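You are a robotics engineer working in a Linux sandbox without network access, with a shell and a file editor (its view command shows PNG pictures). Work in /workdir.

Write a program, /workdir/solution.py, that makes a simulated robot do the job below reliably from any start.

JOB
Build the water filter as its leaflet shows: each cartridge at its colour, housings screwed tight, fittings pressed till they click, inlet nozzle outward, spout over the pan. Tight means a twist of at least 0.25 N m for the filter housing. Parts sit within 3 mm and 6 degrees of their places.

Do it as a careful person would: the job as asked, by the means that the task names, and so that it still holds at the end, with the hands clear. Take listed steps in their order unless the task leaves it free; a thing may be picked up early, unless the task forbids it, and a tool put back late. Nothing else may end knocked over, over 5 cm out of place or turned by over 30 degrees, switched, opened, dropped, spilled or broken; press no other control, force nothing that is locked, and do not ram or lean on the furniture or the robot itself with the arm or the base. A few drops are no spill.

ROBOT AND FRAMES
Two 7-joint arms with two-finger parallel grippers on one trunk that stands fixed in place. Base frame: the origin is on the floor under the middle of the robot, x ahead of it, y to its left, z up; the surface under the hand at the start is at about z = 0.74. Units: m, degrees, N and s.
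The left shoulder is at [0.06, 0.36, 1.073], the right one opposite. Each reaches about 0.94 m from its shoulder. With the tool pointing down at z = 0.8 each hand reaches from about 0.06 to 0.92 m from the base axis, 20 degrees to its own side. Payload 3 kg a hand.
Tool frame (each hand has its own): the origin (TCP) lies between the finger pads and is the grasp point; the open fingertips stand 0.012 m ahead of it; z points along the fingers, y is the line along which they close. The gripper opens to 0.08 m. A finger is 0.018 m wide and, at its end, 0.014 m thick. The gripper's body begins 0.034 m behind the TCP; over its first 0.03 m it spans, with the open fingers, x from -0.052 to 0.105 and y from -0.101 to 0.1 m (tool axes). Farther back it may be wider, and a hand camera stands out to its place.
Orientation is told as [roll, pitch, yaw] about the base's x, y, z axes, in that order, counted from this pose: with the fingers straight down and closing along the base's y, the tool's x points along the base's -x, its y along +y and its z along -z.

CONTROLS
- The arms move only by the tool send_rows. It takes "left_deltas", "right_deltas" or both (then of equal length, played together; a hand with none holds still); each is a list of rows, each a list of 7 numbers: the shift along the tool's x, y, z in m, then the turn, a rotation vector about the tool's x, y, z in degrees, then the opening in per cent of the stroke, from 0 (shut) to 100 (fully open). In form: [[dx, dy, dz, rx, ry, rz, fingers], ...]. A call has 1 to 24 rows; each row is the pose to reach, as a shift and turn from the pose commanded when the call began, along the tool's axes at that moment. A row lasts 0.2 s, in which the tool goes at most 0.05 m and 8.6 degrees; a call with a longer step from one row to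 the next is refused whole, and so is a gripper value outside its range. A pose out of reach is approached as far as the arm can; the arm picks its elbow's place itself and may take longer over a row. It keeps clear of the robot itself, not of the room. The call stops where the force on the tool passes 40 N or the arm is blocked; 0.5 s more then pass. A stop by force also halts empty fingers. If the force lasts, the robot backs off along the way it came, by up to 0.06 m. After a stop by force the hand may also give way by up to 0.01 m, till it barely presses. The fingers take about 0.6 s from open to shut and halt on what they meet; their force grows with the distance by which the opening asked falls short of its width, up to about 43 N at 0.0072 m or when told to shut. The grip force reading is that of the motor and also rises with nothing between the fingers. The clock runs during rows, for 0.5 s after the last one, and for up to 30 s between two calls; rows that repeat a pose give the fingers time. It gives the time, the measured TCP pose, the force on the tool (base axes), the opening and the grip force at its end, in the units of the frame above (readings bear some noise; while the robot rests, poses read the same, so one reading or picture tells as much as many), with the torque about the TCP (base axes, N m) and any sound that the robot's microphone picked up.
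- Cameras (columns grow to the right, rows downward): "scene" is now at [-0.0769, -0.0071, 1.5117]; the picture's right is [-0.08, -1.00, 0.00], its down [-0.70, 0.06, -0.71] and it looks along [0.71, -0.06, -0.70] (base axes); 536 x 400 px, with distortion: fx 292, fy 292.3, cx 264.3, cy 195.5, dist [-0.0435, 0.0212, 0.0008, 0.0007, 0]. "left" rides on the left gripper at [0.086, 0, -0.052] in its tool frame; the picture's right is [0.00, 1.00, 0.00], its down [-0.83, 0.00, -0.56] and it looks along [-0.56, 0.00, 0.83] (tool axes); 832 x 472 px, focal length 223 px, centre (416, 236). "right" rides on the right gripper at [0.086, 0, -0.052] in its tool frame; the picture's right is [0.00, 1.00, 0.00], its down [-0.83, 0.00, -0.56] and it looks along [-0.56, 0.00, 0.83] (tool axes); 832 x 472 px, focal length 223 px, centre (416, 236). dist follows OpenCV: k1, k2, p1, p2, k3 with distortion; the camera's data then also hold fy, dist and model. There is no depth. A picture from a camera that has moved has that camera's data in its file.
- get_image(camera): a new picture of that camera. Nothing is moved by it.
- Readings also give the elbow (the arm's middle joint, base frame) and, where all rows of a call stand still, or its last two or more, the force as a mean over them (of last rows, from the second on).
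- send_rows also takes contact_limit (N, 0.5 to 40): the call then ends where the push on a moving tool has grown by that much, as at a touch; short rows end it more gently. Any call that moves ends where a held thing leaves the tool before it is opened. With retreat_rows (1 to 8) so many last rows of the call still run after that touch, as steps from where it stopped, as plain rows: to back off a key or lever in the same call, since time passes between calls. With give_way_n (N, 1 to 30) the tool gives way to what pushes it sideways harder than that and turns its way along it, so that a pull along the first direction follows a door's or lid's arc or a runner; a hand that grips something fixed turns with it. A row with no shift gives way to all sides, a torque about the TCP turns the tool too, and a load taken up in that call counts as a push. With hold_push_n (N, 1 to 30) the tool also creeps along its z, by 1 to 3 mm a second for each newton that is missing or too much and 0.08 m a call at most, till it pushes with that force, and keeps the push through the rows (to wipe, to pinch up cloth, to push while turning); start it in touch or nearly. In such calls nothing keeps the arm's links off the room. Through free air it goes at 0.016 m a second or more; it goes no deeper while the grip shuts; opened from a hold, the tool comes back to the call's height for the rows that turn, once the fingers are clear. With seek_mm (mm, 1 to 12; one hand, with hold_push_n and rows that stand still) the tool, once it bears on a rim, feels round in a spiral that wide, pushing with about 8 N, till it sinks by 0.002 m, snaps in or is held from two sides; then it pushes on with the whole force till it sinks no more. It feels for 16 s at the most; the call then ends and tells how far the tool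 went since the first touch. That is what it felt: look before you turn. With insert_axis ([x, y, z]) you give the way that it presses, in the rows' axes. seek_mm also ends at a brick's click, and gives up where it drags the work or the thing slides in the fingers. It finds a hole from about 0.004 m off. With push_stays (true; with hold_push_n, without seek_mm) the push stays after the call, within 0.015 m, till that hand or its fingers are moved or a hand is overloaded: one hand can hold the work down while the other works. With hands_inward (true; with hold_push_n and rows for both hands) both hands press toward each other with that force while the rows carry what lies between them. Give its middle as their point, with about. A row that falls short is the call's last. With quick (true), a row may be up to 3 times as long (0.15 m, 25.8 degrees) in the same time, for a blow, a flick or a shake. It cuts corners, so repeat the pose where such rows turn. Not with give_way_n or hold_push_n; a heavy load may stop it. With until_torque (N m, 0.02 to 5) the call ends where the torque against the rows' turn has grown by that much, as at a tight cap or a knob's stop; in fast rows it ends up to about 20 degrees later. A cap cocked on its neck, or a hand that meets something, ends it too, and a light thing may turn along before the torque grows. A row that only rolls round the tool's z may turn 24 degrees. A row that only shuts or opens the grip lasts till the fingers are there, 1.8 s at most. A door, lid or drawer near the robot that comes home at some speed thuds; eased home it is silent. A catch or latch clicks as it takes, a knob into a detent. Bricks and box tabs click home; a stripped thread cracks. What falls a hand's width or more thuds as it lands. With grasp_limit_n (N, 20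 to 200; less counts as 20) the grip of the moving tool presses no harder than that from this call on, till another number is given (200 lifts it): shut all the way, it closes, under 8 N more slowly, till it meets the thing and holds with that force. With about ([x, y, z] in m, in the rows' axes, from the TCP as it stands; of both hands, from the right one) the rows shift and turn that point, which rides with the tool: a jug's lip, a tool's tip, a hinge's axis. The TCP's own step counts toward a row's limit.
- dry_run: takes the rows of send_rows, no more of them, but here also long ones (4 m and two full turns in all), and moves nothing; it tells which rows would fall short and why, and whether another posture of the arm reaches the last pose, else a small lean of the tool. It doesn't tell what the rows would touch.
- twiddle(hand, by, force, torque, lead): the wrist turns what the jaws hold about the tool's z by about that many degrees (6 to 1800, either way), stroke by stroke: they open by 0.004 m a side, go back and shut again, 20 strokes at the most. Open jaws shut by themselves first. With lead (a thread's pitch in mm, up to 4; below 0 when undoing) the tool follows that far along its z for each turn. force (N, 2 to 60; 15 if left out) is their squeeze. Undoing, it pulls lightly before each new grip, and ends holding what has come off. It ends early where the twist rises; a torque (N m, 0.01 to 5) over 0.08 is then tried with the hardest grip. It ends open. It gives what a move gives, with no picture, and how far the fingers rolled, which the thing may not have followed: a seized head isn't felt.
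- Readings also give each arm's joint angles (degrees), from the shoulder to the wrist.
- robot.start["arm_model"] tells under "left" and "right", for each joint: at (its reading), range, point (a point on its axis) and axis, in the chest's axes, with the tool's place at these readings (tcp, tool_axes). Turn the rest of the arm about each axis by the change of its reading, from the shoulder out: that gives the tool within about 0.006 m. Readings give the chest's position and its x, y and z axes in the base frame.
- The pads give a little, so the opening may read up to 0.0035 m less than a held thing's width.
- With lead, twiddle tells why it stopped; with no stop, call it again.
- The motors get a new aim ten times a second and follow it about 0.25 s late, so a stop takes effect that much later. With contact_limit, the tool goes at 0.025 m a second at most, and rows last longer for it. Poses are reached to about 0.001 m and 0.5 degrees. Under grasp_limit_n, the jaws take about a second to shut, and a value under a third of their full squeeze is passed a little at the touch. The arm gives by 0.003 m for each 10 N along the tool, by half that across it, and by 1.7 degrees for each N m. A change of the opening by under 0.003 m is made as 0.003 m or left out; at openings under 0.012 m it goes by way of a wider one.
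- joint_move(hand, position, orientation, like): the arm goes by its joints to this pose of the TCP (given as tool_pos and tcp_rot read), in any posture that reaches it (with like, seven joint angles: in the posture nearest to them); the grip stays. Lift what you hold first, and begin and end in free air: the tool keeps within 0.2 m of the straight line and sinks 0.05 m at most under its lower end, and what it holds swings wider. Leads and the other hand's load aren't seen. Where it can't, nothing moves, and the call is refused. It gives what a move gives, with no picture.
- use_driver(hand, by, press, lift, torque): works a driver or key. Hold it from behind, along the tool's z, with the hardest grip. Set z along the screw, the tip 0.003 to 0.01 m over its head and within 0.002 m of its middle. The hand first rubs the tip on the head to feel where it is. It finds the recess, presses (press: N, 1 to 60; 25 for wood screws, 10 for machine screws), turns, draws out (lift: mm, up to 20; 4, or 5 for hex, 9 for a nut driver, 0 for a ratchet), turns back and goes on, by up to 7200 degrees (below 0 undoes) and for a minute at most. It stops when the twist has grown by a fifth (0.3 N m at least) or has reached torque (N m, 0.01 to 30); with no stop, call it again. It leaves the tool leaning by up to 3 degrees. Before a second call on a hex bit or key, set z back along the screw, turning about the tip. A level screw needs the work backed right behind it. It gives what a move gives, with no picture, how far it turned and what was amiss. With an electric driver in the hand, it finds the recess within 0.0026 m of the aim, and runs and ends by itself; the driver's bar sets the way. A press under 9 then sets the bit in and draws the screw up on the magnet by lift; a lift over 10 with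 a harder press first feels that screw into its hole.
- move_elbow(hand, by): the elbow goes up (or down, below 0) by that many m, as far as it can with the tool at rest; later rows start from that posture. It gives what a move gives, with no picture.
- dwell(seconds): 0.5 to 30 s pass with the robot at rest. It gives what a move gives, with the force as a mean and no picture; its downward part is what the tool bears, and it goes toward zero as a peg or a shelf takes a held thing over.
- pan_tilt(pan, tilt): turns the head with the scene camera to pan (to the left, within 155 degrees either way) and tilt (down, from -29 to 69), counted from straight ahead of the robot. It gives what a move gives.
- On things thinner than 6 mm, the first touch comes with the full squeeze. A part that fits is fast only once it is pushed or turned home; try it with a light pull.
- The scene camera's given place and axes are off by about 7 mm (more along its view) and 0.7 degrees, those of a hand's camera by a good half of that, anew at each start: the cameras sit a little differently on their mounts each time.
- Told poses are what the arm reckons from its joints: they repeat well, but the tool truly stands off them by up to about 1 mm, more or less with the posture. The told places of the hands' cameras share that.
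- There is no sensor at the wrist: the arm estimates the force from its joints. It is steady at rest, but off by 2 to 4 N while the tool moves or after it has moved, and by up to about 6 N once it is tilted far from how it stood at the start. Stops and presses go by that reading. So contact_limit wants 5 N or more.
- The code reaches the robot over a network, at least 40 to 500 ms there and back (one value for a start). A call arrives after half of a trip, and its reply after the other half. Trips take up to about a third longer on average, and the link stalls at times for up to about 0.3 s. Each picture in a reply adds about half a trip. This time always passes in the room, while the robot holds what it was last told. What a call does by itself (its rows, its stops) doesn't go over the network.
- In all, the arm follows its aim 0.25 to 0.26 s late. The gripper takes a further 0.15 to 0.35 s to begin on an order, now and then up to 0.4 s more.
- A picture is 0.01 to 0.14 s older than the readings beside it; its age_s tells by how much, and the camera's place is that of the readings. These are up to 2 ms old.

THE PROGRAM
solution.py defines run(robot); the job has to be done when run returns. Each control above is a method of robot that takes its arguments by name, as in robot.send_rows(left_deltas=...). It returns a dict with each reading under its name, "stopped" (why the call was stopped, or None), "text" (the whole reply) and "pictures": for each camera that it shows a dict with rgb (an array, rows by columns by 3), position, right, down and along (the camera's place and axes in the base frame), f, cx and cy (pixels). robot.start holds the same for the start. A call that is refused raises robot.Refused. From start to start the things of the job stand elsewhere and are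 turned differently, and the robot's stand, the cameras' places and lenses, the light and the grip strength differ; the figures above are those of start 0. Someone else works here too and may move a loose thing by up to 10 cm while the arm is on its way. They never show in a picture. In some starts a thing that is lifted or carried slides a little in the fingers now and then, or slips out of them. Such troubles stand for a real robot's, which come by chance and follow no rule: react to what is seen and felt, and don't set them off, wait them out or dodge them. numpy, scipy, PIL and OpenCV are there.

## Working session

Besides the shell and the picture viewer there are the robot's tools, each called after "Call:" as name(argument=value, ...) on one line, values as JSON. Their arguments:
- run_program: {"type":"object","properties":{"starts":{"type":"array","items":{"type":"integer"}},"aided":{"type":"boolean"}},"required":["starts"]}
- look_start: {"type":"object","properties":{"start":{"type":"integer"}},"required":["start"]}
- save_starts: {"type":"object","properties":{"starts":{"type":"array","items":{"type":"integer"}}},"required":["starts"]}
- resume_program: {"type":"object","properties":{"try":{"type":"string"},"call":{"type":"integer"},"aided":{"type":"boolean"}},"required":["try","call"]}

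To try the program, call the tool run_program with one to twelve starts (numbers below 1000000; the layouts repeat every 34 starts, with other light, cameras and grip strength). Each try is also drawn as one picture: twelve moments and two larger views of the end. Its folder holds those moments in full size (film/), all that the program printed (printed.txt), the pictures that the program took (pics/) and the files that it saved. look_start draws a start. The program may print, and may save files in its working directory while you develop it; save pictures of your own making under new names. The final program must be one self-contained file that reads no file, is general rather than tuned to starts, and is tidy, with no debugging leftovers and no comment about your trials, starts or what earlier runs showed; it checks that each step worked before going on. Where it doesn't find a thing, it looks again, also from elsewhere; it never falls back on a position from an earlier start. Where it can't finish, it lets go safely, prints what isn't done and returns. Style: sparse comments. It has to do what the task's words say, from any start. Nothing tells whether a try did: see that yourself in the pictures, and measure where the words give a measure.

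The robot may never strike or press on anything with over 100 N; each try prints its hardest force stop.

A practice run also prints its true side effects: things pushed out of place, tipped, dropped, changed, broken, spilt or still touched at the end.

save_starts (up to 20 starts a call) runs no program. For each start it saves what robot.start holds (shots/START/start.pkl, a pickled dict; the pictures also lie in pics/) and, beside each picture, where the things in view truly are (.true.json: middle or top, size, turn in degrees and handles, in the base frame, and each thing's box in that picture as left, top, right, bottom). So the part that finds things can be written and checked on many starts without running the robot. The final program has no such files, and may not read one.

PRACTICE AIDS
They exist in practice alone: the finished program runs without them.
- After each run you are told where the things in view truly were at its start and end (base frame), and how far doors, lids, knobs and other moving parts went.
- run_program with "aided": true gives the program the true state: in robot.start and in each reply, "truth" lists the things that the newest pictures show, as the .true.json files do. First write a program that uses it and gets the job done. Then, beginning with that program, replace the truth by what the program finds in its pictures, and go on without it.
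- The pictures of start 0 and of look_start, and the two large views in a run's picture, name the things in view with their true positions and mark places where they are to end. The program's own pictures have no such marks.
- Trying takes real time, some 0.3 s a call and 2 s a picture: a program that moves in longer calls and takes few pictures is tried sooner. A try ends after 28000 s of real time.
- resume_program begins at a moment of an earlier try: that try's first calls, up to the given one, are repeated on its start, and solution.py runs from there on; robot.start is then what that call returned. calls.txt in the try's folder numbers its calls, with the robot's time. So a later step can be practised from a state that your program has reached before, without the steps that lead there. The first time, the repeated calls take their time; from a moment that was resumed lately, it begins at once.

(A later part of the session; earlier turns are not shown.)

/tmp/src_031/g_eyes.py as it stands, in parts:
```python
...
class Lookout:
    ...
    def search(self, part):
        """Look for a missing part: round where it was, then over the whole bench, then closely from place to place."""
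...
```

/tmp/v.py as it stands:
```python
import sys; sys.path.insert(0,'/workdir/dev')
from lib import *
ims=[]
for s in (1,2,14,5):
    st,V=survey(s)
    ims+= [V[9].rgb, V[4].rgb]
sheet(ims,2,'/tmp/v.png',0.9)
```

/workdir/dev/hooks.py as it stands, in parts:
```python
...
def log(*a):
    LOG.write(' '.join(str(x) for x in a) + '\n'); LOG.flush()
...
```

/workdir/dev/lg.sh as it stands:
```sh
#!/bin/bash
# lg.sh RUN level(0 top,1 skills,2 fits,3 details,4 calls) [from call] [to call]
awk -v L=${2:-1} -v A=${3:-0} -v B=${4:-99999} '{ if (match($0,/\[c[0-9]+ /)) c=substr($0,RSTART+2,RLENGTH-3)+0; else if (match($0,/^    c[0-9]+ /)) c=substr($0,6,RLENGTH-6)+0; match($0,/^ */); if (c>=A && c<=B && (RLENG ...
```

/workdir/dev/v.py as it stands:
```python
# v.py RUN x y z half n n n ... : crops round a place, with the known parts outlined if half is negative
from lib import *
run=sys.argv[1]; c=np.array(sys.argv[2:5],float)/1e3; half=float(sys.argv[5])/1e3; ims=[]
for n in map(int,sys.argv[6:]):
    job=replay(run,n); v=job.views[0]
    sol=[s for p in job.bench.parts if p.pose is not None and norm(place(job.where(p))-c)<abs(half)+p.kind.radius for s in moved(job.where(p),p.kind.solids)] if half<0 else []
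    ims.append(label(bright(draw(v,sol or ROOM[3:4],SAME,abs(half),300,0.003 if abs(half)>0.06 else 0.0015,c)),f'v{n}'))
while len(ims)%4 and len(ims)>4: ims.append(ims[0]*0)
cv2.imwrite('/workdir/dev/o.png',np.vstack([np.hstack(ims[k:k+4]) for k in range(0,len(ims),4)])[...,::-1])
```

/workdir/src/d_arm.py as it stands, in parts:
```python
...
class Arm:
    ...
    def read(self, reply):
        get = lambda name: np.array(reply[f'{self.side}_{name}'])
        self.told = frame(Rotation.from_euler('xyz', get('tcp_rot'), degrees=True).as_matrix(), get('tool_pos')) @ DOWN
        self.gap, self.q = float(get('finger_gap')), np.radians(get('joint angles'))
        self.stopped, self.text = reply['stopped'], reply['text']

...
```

```bash
cd /workdir; cat > dev/t24.py <<'E'
import re,glob,sys,numpy as np
for f in sorted(glob.glob('/workdir/runs/03[01]_start*/log.txt')):
    L=open(f).read().split('\n'); seq=None
    for i,l in enumerate(L):
        if l.startswith(' INSERT'): seq=[]; name=l[8:].split('[')[0]; lean=''
        elif l.startswith('  carried') and seq is not None: lean=l.split('lean')[1].split()[0]
        elif l.startswith('   lower') and seq is not None:
            m=re.match(r'   lower (\d+) N -> (\S+) clicks \d+ xy \[\s*(\S+)\s+(\S+)\s*\]',l); p=re.search(r'p=\((\S+) (\S+) (\S+)\)',L[i-1])
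            F,h,dx,dy=map(float,m.groups()); P=np.array([float(p[1]),float(p[2])]); seq.append((F,h,P-(dx,dy),np.array([dx,dy]),P))
        elif l.startswith(('==',' TROUBLE',' SET_DOWN')) and seq is not None:
            first=[s for s in seq if s[0]<=6]
            if len(first)>=4 and any(k in name for k in ('sieve','stopper','link','valve','knob','spout ','grid')):
                hole=seq[-1][4]
                print(f.split('/')[3][2:],name.split()[-1],lean,' | '.join('%s h%.1f d%s'%(tuple((hole-c).round(1).tolist()),h,tuple(d.tolist())) for F,h,c,d,P in first[:6]).replace(', ',','))
            seq=None
E
dev/py dev/t24.py | cut -c1-250
```

```text
0_start12 spout 60 (-1.7,-1.2) h14.8 d(0.6,-0.3) | (-1.7,-2.4) h14.7 d(0.2,0.8) | (-1.7,0.0) h14.8 d(0.0,0.2) | (-0.6,-1.2) h14.7 d(-0.3,0.2) | (-2.8,-1.2) h14.7 d(-0.3,0.8) | (-1.7,-3.5) h14.7 d(-0.6,-0.1)
0_start12 spout 60 (-0.8,-0.6) h16.7 d(-0.0,0.1) | (-1.2,-1.8) h16.8 d(-0.2,0.0) | (-0.5,0.5) h16.8 d(0.7,0.0) | (0.2,-0.9) h16.8 d(-0.6,-0.0) | (-1.9,-0.4) h16.9 d(0.3,-0.5) | (-1.4,-2.9) h16.8 d(-0.0,0.2)
0_start12 spout 74 (-1.0,1.1) h14.6 d(0.5,-0.1) | (-1.0,-0.1) h13.7 d(-0.6,0.1) | (-1.0,2.3) h13.6 d(-0.3,-0.0) | (0.1,1.1) h4.4 d(-1.2,-1.0)
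0_start16 grid 0 (-0.6,0.9) h15.2 d(0.6,-0.3) | (-1.8,0.9) h15.7 d(-0.6,0.7) | (0.6,0.9) h15.6 d(-0.1,-0.2) | (-0.6,-0.2) h16.1 d(0.4,-0.2) | (-0.6,2.0) h4.6 d(0.1,-0.0) | (-2.9,0.9) h4.3 d(0.0,0.1)
0_start17 tube 90 (1.6,-1.3) h10.6 d(-0.4,0.5) | (2.8,-1.3) h10.1 d(-1.4,-0.2) | (0.4,-1.3) h9.9 d(-0.8,0.8) | (1.7,-0.2) h9.5 d(0.2,-0.1) | (1.6,-2.4) h9.4 d(0.2,0.2) | (3.9,-1.3) h9.5 d(0.1,-0.8)
0_start17 tube 90 (1.1,-1.6) h10.5 d(-0.0,-0.1) | (2.3,-1.6) h10.6 d(-0.3,0.1) | (-0.1,-1.6) h10.2 d(-0.4,0.5) | (1.1,-0.5) h10.1 d(-0.8,0.8) | (1.1,-2.7) h10.0 d(-0.2,1.2) | (3.4,-1.6) h9.9 d(-0.1,-1.0)
0_start17 spout 75 (-0.2,-1.9) h16.3 d(0.1,-0.1) | (0.8,-1.3) h16.8 d(0.2,0.5) | (-1.3,-2.6) h16.4 d(-0.4,0.0) | (-0.8,-1.0) h15.2 d(0.0,-0.7) | (0.3,-2.9) h16.4 d(0.1,0.1) | (1.8,-0.8) h16.4 d(-0.5,-0.5)
0_start3 spout 75 (-0.3,-1.6) h14.9 d(0.1,0.0) | (-0.3,-0.4) h13.9 d(-0.2,0.2) | (-0.3,-2.8) h15.0 d(0.2,-0.6) | (-1.4,-1.6) h15.1 d(0.3,0.3) | (0.8,-1.6) h14.9 d(-0.4,0.1) | (-0.3,0.7) h-0.0 d(-0.3,0.7)
0_start4 tube 75 (1.8,-1.5) h8.7 d(0.2,0.1) | (3.0,-1.5) h8.3 d(-0.9,-0.2) | (0.6,-1.5) h7.9 d(-0.8,-0.0) | (1.8,-0.4) h7.7 d(-0.7,-0.5) | (1.8,-2.6) h7.7 d(0.2,0.1) | (4.1,-1.5) h8.3 d(-0.0,-0.1)
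0_start4 sieve 17 (-4.1,0.8) h10.9 d(-0.8,0.5) | (-2.3,0.5) h11.5 d(-0.0,0.0) | (-5.9,1.1) h12.9 d(1.2,-0.0) | (-0.5,0.3) h4.4 d(-0.5,0.3)
0_start6 sieve 18 (2.8,-2.9) h9.2 d(0.8,-0.8) | (1.6,-1.6) h11.6 d(0.2,0.0) | (4.0,-4.2) h12.6 d(-0.4,-0.1) | (0.4,-0.2) h4.6 d(0.4,-0.2)
1_start19 sieve 17 (-2.9,0.1) h12.0 d(-0.3,0.3) | (-1.1,0.1) h11.5 d(-0.4,-0.6) | (-4.7,0.2) h13.4 d(1.0,0.8) | (0.7,0.1) h10.2 d(-0.9,-0.1) | (-6.4,0.2) h13.0 d(-0.0,-0.4) | (0.7,0.1) h12.0 d(0.7,0.1)
1_start19 stopper 45 (1.5,1.3) h9.0 d(0.9,0.6) | (0.5,0.5) h8.9 d(-0.2,-0.1) | (2.4,2.0) h10.5 d(-0.9,-0.6) | (2.2,0.4) h9.5 d(0.8,0.3) | (0.8,2.1) h10.4 d(-1.5,0.3) | (1.6,1.3) h9.2 d(0.6,0.8)
1_start19 spout 3 (3.0,-0.1) h13.6 d(0.2,-0.1) | (4.2,-0.1) h13.5 d(-0.7,-0.6) | (1.8,-0.1) h13.4 d(-1.3,0.2) | (3.0,1.0) h13.7 d(-0.1,-0.8) | (3.0,-1.2) h0.2 d(0.1,-0.9)
1_start20 sieve 30 (-2.0,2.2) h13.4 d(-0.3,0.7) | (-1.1,1.4) h13.1 d(0.5,0.1) | (-3.0,2.9) h14.6 d(-0.1,-0.7) | (-1.4,3.0) h13.5 d(-0.3,0.8) | (-2.7,1.3) h14.6 d(0.9,-0.9) | (-2.1,2.1) h13.5 d(-0.8,0.5)
1_start20 grid 15 (-0.7,-0.3) h14.6 d(1.1,-0.1) | (0.5,-0.3) h15.6 d(-0.5,0.4) | (-1.9,-0.3) h13.5 d(-0.5,0.5) | (-0.7,0.8) h15.3 d(0.9,-0.8) | (-0.7,-1.4) h15.7 d(0.4,0.0) | (-0.7,-0.3) h8.5 d(-0.9,0.1)
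1_start24 sieve 13 (-1.2,-0.3) h11.7 d(-0.1,0.3) | (0.5,-0.4) h10.7 d(-0.9,-0.1) | (-3.0,-0.3) h12.5 d(0.0,-0.3) | (2.3,-0.4) h11.7 d(0.7,0.2) | (-4.8,-0.3) h12.8 d(-0.5,0.3) | (0.5,-0.4) h12.4 d(0.8,-0.1)
1_start27 stopper 54 (0.9,0.8) h8.9 d(-0.3,0.3) | (1.5,1.8) h9.4 d(0.5,-0.6) | (0.2,-0.2) h9.0 d(-0.8,-0.4) | (-0.1,1.4) h9.2 d(-0.8,-0.4) | (1.8,0.2) h8.7 d(0.4,0.7) | (0.8,0.7) h8.9 d(-0.4,0.1)
1_start27 grid 0 (-0.1,0.7) h15.8 d(0.4,0.5) | (1.1,0.7) h15.6 d(-0.2,-0.5) | (-1.3,0.7) h16.1 d(-0.1,0.2) | (-0.1,1.8) h16.2 d(0.3,0.1) | (-0.1,-0.4) h2.3 d(-0.1,-0.4)
```

```bash
cd /workdir; grep -h -B2 -A1 "force on the tool\|passed\|blocked" runs/031_start2[68]/log.txt | cut -c1-260 | head -12; echo; W=200 dev/lg.sh 031_start28 4 1003 1024 | grep -v dwell; echo;  W=150 dev/lg.sh 031_start27 2 576 668 | grep -v "plan\|==\|RECOVER"; W=150 dev/lg.sh 031_start27 2 172 250 | grep -v "plan\|==\|RECOVER"
```

```text
    c655 1176.7 l send_ {'contact_limit': 9} p=(39.8 125.0 806.0) F=[-1.0, -1.0, 2.0] gap=45.7 
    c656 1177.7 l send_  p=(39.7 125.0 806.0) F=[-1.0, -1.0, 2.0] gap=45.7 
    c657 1179.7 l send_ {'contact_limit': 10} p=(39.9 124.6 801.6) F=[-1.0, 0.0, 2.0] gap=45.7 ! ['stopped in row 7 (left hand): the force on the tool passed its limit at 40 N (the readings are from after the stop)']
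   lower 10 N -> 6.1 clicks 1 xy [-0.1 -0.4]
--
    c307 566.0 r send_ {'contact_limit': 20} p=(-56.7 -24.9 806.0) F=[2.0, 1.0, 3.0] gap=14.7 ! ['stopped in row 13 (right hand): touch']
   lower 20 N -> 2.2 clicks 2 xy [ 0.1 -0.1]
    c308 569.3 r send_ {'contact_limit': 27} p=(-56.5 -24.8 805.1) F=[2.0, 1.0, 2.0] gap=15.0 ! ['heard: snap', 'stopped in row 13 (right hand): the force on the tool passed its limit at 40 N (the readings are from after the stop)']
   lower 27 N -> 1.3 clicks 3 xy [0.3 0. ]

    c1003 2034.8 r send_  p=(-225.2 -360.2 757.4) F=[1.0, 0.0, 0.0] gap=9.0 
    c1004 2036.6 r send_ {'contact_limit': 10} p=(-225.6 -360.1 765.0) F=[1.0, 0.0, -1.0] gap=9.0 
    c1005 2037.7 r send_  p=(-226.1 -360.6 797.3) F=[0.0, 0.0, -2.0] gap=9.0 
  INHAND v163 (-8.6 0.0 4.8) d [-0.1 -0.1  0. ] r [ 0.1 -0.2 -0.2] #0 q 0.80 e 0.70 f 0.71 s 0.5 lead 1.00
 INSERT spout [c1007 t2039.0 r2192 u416]
    c1008 2042.6 r send_  p=(-225.8 -360.4 859.3) F=[1.0, 1.0, -1.0] gap=9.0 
    c1008 2042.6 r joint  p=(-225.8 -360.4 859.3) F=[1.0, 1.0, -1.0] gap=9.0 dq=49 
 TROUBLE joint_move was refused: it found no way there; nothing moved
 RECOVER spout [c1008 t2042.6 r2195 u417]
 SET_DOWN  [c1008 t2042.6 r2195 u417]
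    c1009 2045.2 r joint  p=(-203.7 -389.0 854.3) F=[2.0, 0.0, -1.0] gap=9.0 dq=6 
    c1010 2048.0 r joint  p=(-225.2 -357.1 770.1) F=[1.0, -1.0, -1.0] gap=9.0 dq=1 
  carried to (-230.0 -360.0 749.1) tilt 92 lean 32 [c1010 t2048.0 r2197 u417]
    c1011 2052.2 r send_ {'contact_limit': 5} p=(-226.1 -357.6 757.3) F=[2.0, -0.0, -1.0] gap=9.0 ! ['stopped in row 17 (right hand): touch']
   lower 5 N -> -0.5 clicks 6 xy [-0.2  0.1]
    c1012 2053.6 r send_  p=(-226.1 -357.6 757.3) F=[2.0, -0.0, -0.0] gap=35.0 
    c1013 2054.8 r send_ {'contact_limit': 9} p=(-225.9 -357.7 761.3) F=[2.0, -1.0, -1.0] gap=35.0 
    c1014 2056.1 r send_  p=(-225.8 -358.3 802.0) F=[1.0, 0.0, -0.0] gap=35.0 
    c1017 2060.5 r joint  p=(-211.6 -416.6 832.1) F=[-0.0, -1.0, -0.0] gap=35.0 dq=2 
    c1018 2062.9 r joint  p=(-212.3 -477.5 862.9) F=[-1.0, -0.0, 0.0] gap=35.0 dq=4 
  LOCATE v[164, 165] spout (-230.2 -360.0 748.6) -> (-229.6 -359.9 748.8) tilt 92 turn 0.3 q 0.66 e 0.56 f 0.69 s 2.7 lead 1.00
    c1021 2067.1 r send_  p=(-212.4 -477.5 929.2) F=[0.0, -1.0, -0.0] gap=35.0 
== spout (45.0 -135.0 860.7) [c1021 t2067.1 r2206 u419]
  plan direct spout (-229.6 -359.9 748.8) tilt 92  none 1.1s
  plan direct spout (-229.6 -359.9 748.8) tilt 92  3.9 r w9+16 lean 32 2.1s
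  plan stand spout (-229.6 -359.9 748.8) tilt 92  3.9 r w9+16 lean 32 2.1s
 TAKE stand spout 7.9 r w9+16 lean 32 tcp (0.0 8.0 -5.5) [c1021 t2067.1 r2209 u421]
    c1022 2070.7 r send_  p=(-212.3 -477.1 929.9) F=[0.0, -1.0, -0.0] gap=24.8 
    c1023 2071.7 r send_  p=(-215.8 -477.1 939.4) F=[0.0, 0.0, 1.0] gap=24.8 
    c1024 2074.2 r joint  p=(-160.0 -472.1 1050.6) F=[1.0, -0.0, -1.0] gap=24.8 dq=1 

DONE spout collar off [-0.2  0.4  0.2] turn 3.2 [c576 t896.6 r1089 u184]
 TAKE direct tap knob 4.2 r w30+16 lean 38 tcp (4.0 0.3 9.6) [c576 t896.6 r1098 u186]
  LOCATE v[88, 89] tap knob (189.0 -259.5 754.3) -> (189.7 -260.3 757.5) tilt 0 turn 27.0 q 0.75 e 0.65 f 0.96 s 1.8 lead 0.46
 STUDY tap knob [c587 t914.5 r1111 u187]
  LOCATE v[88, 90, 91, 92] tap knob (189.7 -260.3 757.5) -> (188.5 -259.3 754.9) tilt 28 turn 28.0 q 0.61 e 0.51 f 0.93 s 4.2 lead 0.07
 TROUBLE the tap knob lies otherwise than it seemed
 TAKE direct tap knob 4.1 r w30+16 lean 37 tcp (4.0 0.3 9.6) [c606 t945.1 r1141 u192]
  LOCATE v[93, 94] tap knob (188.5 -259.3 754.9) -> (189.5 -259.9 757.5) tilt 0 turn 28.0 q 0.70 e 0.60 f 0.97 s 1.8 lead 0.25
 STUDY tap knob [c618 t964.3 r1151 u193]
  LOCATE v[93, 95, 96, 97] tap knob (189.5 -259.9 757.5) -> (188.4 -259.2 754.9) tilt 28 turn 28.0 q 0.61 e 0.51 f 0.94 s 4.2 lead 0.02
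 TROUBLE the tap knob lies otherwise than it seemed
 TAKE direct tap knob 4.1 r w30+16 lean 37 tcp (4.0 0.2 9.6) [c637 t994.6 r1177 u198]
  LOCATE v[98, 99] tap knob (188.4 -259.2 754.9) -> (189.6 -260.0 757.5) tilt 0 turn 28.0 q 0.70 e 0.60 f 0.97 s 1.8 lead 0.17
 STUDY tap knob [c649 t1013.5 r1187 u199]
  LOCATE v[98, 100, 101, 102] tap knob (189.6 -260.0 757.5) -> (188.3 -259.3 755.0) tilt 28 turn 28.2 q 0.61 e 0.51 f 0.97 s 4.2 lead 0.04
 TROUBLE the tap knob lies otherwise than it seemed
 TAKE direct tap knob 4.1 r w30+16 lean 37 tcp (4.0 0.2 9.6) [c668 t1043.9 r1208 u204]
DONE link tube off [0. 0. 0.] turn 0.0 [c172 t287.5 r528 u96]
 TAKE fetch inlet sieve 14.0 r w11+16 lean 15 tcp (8.5 5.4 2.0) [c172 t287.5 r538 u99]
  LOCATE v[29, 30] inlet sieve (199.9 -363.9 745.4) -> (199.7 -362.9 745.5) tilt 90 turn 0.1 q 0.81 e 0.71 f 0.96 s 2.3 lead 1.00
  INHAND v31 (5.6 0.0 9.7) d [0.5 0.  0.4] r [0.  1.3 0.1] #16 q 0.65 e 0.55 f 0.70 s 0.8 lead 1.00
 SET_DOWN  [c190 t311.0 r552 u100]
  carried to (-160.0 -60.0 745.7) tilt 90 lean 16 [c193 t319.4 r558 u101]
  LOCATE v[32, 33] inlet sieve (-159.7 -60.2 744.5) -> (-156.6 -66.6 745.4) tilt 90 turn 1.0 q 0.81 e 0.71 f 0.98 s 2.7 lead 1.00
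 TAKE direct inlet sieve 6.6 l w11+16 lean 0 tcp (6.2 5.0 11.4) [c202 t331.9 r571 u103]
  LOCATE v[34, 35] inlet sieve (-156.6 -66.6 745.4) -> LOST q 0.29 e 0.28 f 0.03 s 2.2 lead 0.20
 STUDY inlet sieve [c213 t350.3 r581 u104]
  LOCATE v[34, 36, 37, 38] inlet sieve (-156.6 -66.6 745.4) -> LOST q 0.00 e 0.00 f 0.00 s 0.0 lead 1.00
 TROUBLE the inlet sieve isn't where it was
 SEARCH inlet sieve [c225 t367.1 r592 u106]
  FOUND inlet sieve (-178.3 11.1 745.5) tilt 90 az -97 least 0.58 last q 0.70 e 0.60 f 0.99 s 4.7 lead 1.00
 STUDY inlet sieve [c234 t376.5 r600 u108]
  LOCATE v[42, 43, 44, 45] inlet sieve (-178.3 11.1 745.5) -> (-178.1 11.1 745.5) tilt 90 turn 0.5 q 0.79 e 0.69 f 0.97 s 5.6 lead 1.00
 TAKE direct inlet sieve 6.5 l w11+16 lean 0 tcp (8.0 -0.2 -13.6) [c248 t392.5 r618 u112]
```

```bash
cd /workdir; dev/py dev/v.py 031_start27 189 -260 755 30 88 89 90 91 92 93 95 96; W=200 dev/lg.sh 031_start28 4 295 311 | grep -v dwell | cut -c1-170
```

```text
    c295 546.1 r joint  p=(-57.6 -25.0 840.5) F=[1.0, 1.0, -1.0] gap=14.7 dq=1 
    c296 547.1 r send_  p=(-57.6 -25.0 830.6) F=[1.0, 0.0, -0.0] gap=14.7 
    c297 548.4 r send_ {'contact_limit': 9} p=(-57.9 -24.7 823.1) F=[2.0, -1.0, -1.0] gap=14.7 
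  carried to (-50.0 -24.0 794.7) tilt 0 lean 45 [c297 t548.4 r768 u143]
    c298 549.4 r send_ {'contact_limit': 6} p=(-58.0 -24.8 820.6) F=[2.0, -0.0, -1.0] gap=14.7 
  INHAND v48 (0.8 0.0 12.3) d [-0.1  0.  -0.1] r [-0.  -0.1  0. ] #0 q 0.81 e 0.71 f 0.48 s 1.0 lead 1.00
   register [ 0.2 -0.1] 0.0 n 1016 e 0.70
    c301 552.3 r send_  p=(-58.0 -24.8 818.1) F=[1.0, 0.0, -0.0] gap=14.7 
    c302 555.3 r send_ {'contact_limit': 6} p=(-56.9 -25.1 811.8) F=[2.0, 0.0, -0.0] gap=14.7 ! ['stopped in row 11 (right hand): touch']
   lower 6 N -> 8.0 clicks 2 xy [ 1.1 -0.1]
    c303 557.2 r send_ {'contact_limit': 12} p=(-57.2 -24.5 812.1) F=[2.0, 0.0, -1.0] gap=14.7 ! ['stopped in row 6 (right hand): touch']
   lower 12 N -> 8.3 clicks 2 xy [0.8 0.5]
    c304 558.2 r send_  p=(-58.2 -24.6 815.1) F=[1.0, 0.0, -1.0] gap=14.7 
    c305 559.1 r send_  p=(-56.7 -25.8 814.9) F=[1.0, 0.0, -1.0] gap=14.7 
    c306 562.8 r send_ {'contact_limit': 6} p=(-56.6 -24.9 806.1) F=[2.0, 1.0, 1.0] gap=14.7 ! ['stopped in row 14 (right hand): touch']
   lower 6 N -> 2.3 clicks 2 xy [ 0.2 -0.1]
    c307 566.0 r send_ {'contact_limit': 20} p=(-56.7 -24.9 806.0) F=[2.0, 1.0, 3.0] gap=14.7 ! ['stopped in row 13 (right hand): touch']
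   lower 20 N -> 2.2 clicks 2 xy [ 0.1 -0.1]
    c308 569.3 r send_ {'contact_limit': 27} p=(-56.5 -24.8 805.1) F=[2.0, 1.0, 2.0] gap=15.0 ! ['heard: snap', 'stopped in row 13 (right hand): the force on the tool pas
   lower 27 N -> 1.3 clicks 3 xy [0.3 0. ]
    c309 570.7 r send_  p=(-56.7 -24.8 804.9) F=[1.0, 0.0, -1.0] gap=20.0 
    c310 572.9 r send_ {'contact_limit': 9} p=(-70.5 -26.6 818.0) F=[1.0, 0.0, -0.0] gap=20.0 
    c311 574.2 r send_  p=(-88.8 -29.3 836.3) F=[2.0, 1.0, -2.0] gap=20.0 
== flush stopper (-50.0 -24.0 794.7) [c311 t574.2 r782 u144]
DONE flush stopper off [0. 0. 0.] turn 0.0 [c311 t574.2 r782 u144]
== tap valve (-50.0 -66.0 797.5) [c311 t574.2 r782 u144]
  plan direct tap valve (193.9 -198.9 748.8) tilt 90  none 1.2s
  plan stand tap valve (193.9 -198.9 748.8) tilt 90  none 1.0s
  plan fetch tap valve (193.9 -198.9 748.8) tilt 90  1.9 r w32+16 lean 2 14.3s
 TAKE fetch tap valve 9.9 r w32+16 lean 2 tcp (6.0 -3.1 0.0) [c311 t574.2 r799 u148]
```

View /workdir/dev/o.png

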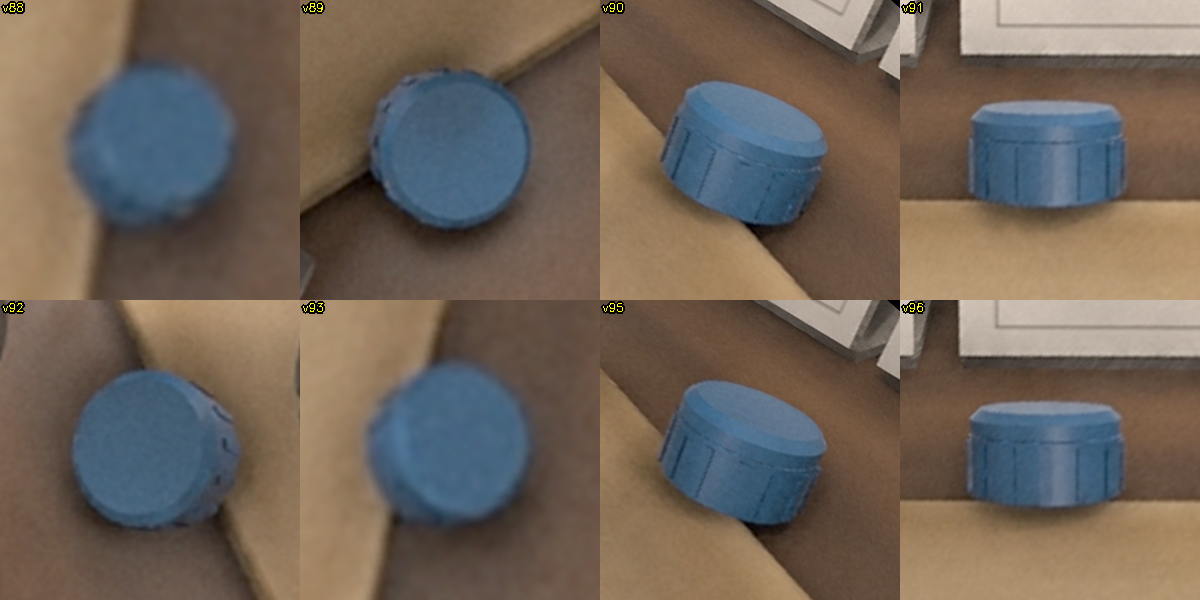

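```bash
cd /workdir; ls runs/031_start28 | grep -v "^v\|^ck"; grep -n "^100[7-9]\|^101[01]\|^104[0-2]\|^110[0-5]" runs/031_start28/calls.txt | cut -c1-330; grep -c refused runs/03*/log.txt | grep -v ":0"; W=200 dev/lg.sh 031_start28 4 1098 1108 | cut -c1-140
```

```text
calls.txt
film
film.png
log.txt
pics
printed.txt
solution.py
1007:1007 2039.2 s get_image
1008:1008 2042.6 s send_rows
1009:1009 2045.2 s joint_move
1010:1010 2048.0 s joint_move
1011:1011 2052.2 s send_rows
1040:1040 2096.9 s send_rows
1041:1041 2099.6 s joint_move
1042:1042 2101.6 s joint_move
1100:1100 2200.2 s get_image
1101:1101 2202.0 s send_rows
1102:1102 2204.7 s joint_move
1103:1103 2207.6 s joint_move
1104:1104 2208.5 s send_rows
1105:1105 2209.7 s dwell
runs/030_start4/log.txt:2
runs/031_start28/log.txt:3
    c1098 2198.7 r send_  p=(-226.3 -356.8 795.8) F=[1.0, 0.0, -1.0] gap=9.0 
    c1099 2200.0 r dwell  p=(-226.1 -356.5 795.8) F=[1.0, 0.0, -1.0] gap=9.0 
  INHAND v178 (-8.6 0.0 3.8) d [-0.2  0.   0.1] r [ 0.3 -0.4 -0.6] #0 q 0.78 e 0.68 f 0.69 s 0.5 lead 1.00
 INSERT spout [c1100 t2200.0 r2275 u436]
    c1101 2202.0 r send_  p=(-225.6 -356.7 800.1) F=[1.0, -0.0, -1.0] gap=9.0 
    c1102 2204.7 r joint  p=(38.6 -290.6 851.0) F=[2.0, -1.0, 0.0] gap=9.0 dq=1 
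    c1103 2207.6 r joint  p=(152.3 -191.8 849.7) F=[2.0, -0.0, -0.0] gap=9.0 dq=1 
  carried to (154.7 -184.8 829.5) tilt 0 lean 60 [c1103 t2207.6 r2279 u436]
    c1104 2208.5 r send_ {'contact_limit': 6} p=(152.6 -192.1 847.9) F=[2.0, -1.0, -0.0] gap=9.0 
    c1105 2209.7 r dwell  p=(152.6 -192.1 847.8) F=[2.0, -1.0, 0.0] gap=9.0 
  INHAND v179 (-8.8 0.0 3.9) d [-0.1  0.1  0.1] r [ 0.1 -0.2 -0.1] #0 q 0.59 e 0.61 f -0.08 s 0.5 lead 1.00
   register [0.  0.8] -0.5 n 494 e 0.58
    c1107 2211.8 r send_  p=(153.1 -192.9 845.5) F=[2.0, 0.0, 0.0] gap=9.0 
    c1108 2213.8 r send_ {'contact_limit': 5} p=(152.6 -192.3 839.6) F=[1.0, 1.0, 1.0] gap=9.0 ! ['stopped in row 6 (right hand): touch']
   lower 5 N -> 15.8 clicks 6 xy [-0.1  0.2]
```

```bash
cd /workdir; wc -l src/*.py; ls runs | tail -30
```

```text
   238 src/a_geom.py
   169 src/b_models.py
   415 src/c_vision.py
   293 src/d_arm.py
    90 src/e_bench.py
   171 src/f_plan.py
   216 src/g_eyes.py
   241 src/h_hands.py
   259 src/i_job.py
  2092 total
025_start16
025_start17
025_start3
025_start4
025_start6
025_start8
026_start15
027_start15
028_start15
029_start15
030_start1
030_start10
030_start12
030_start16
030_start17
030_start18
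030_start3
030_start4
030_start6
030_start8
031_start19
031_start20
031_start21
031_start22
031_start23
031_start24
031_start25
031_start26
031_start27
031_start28
```

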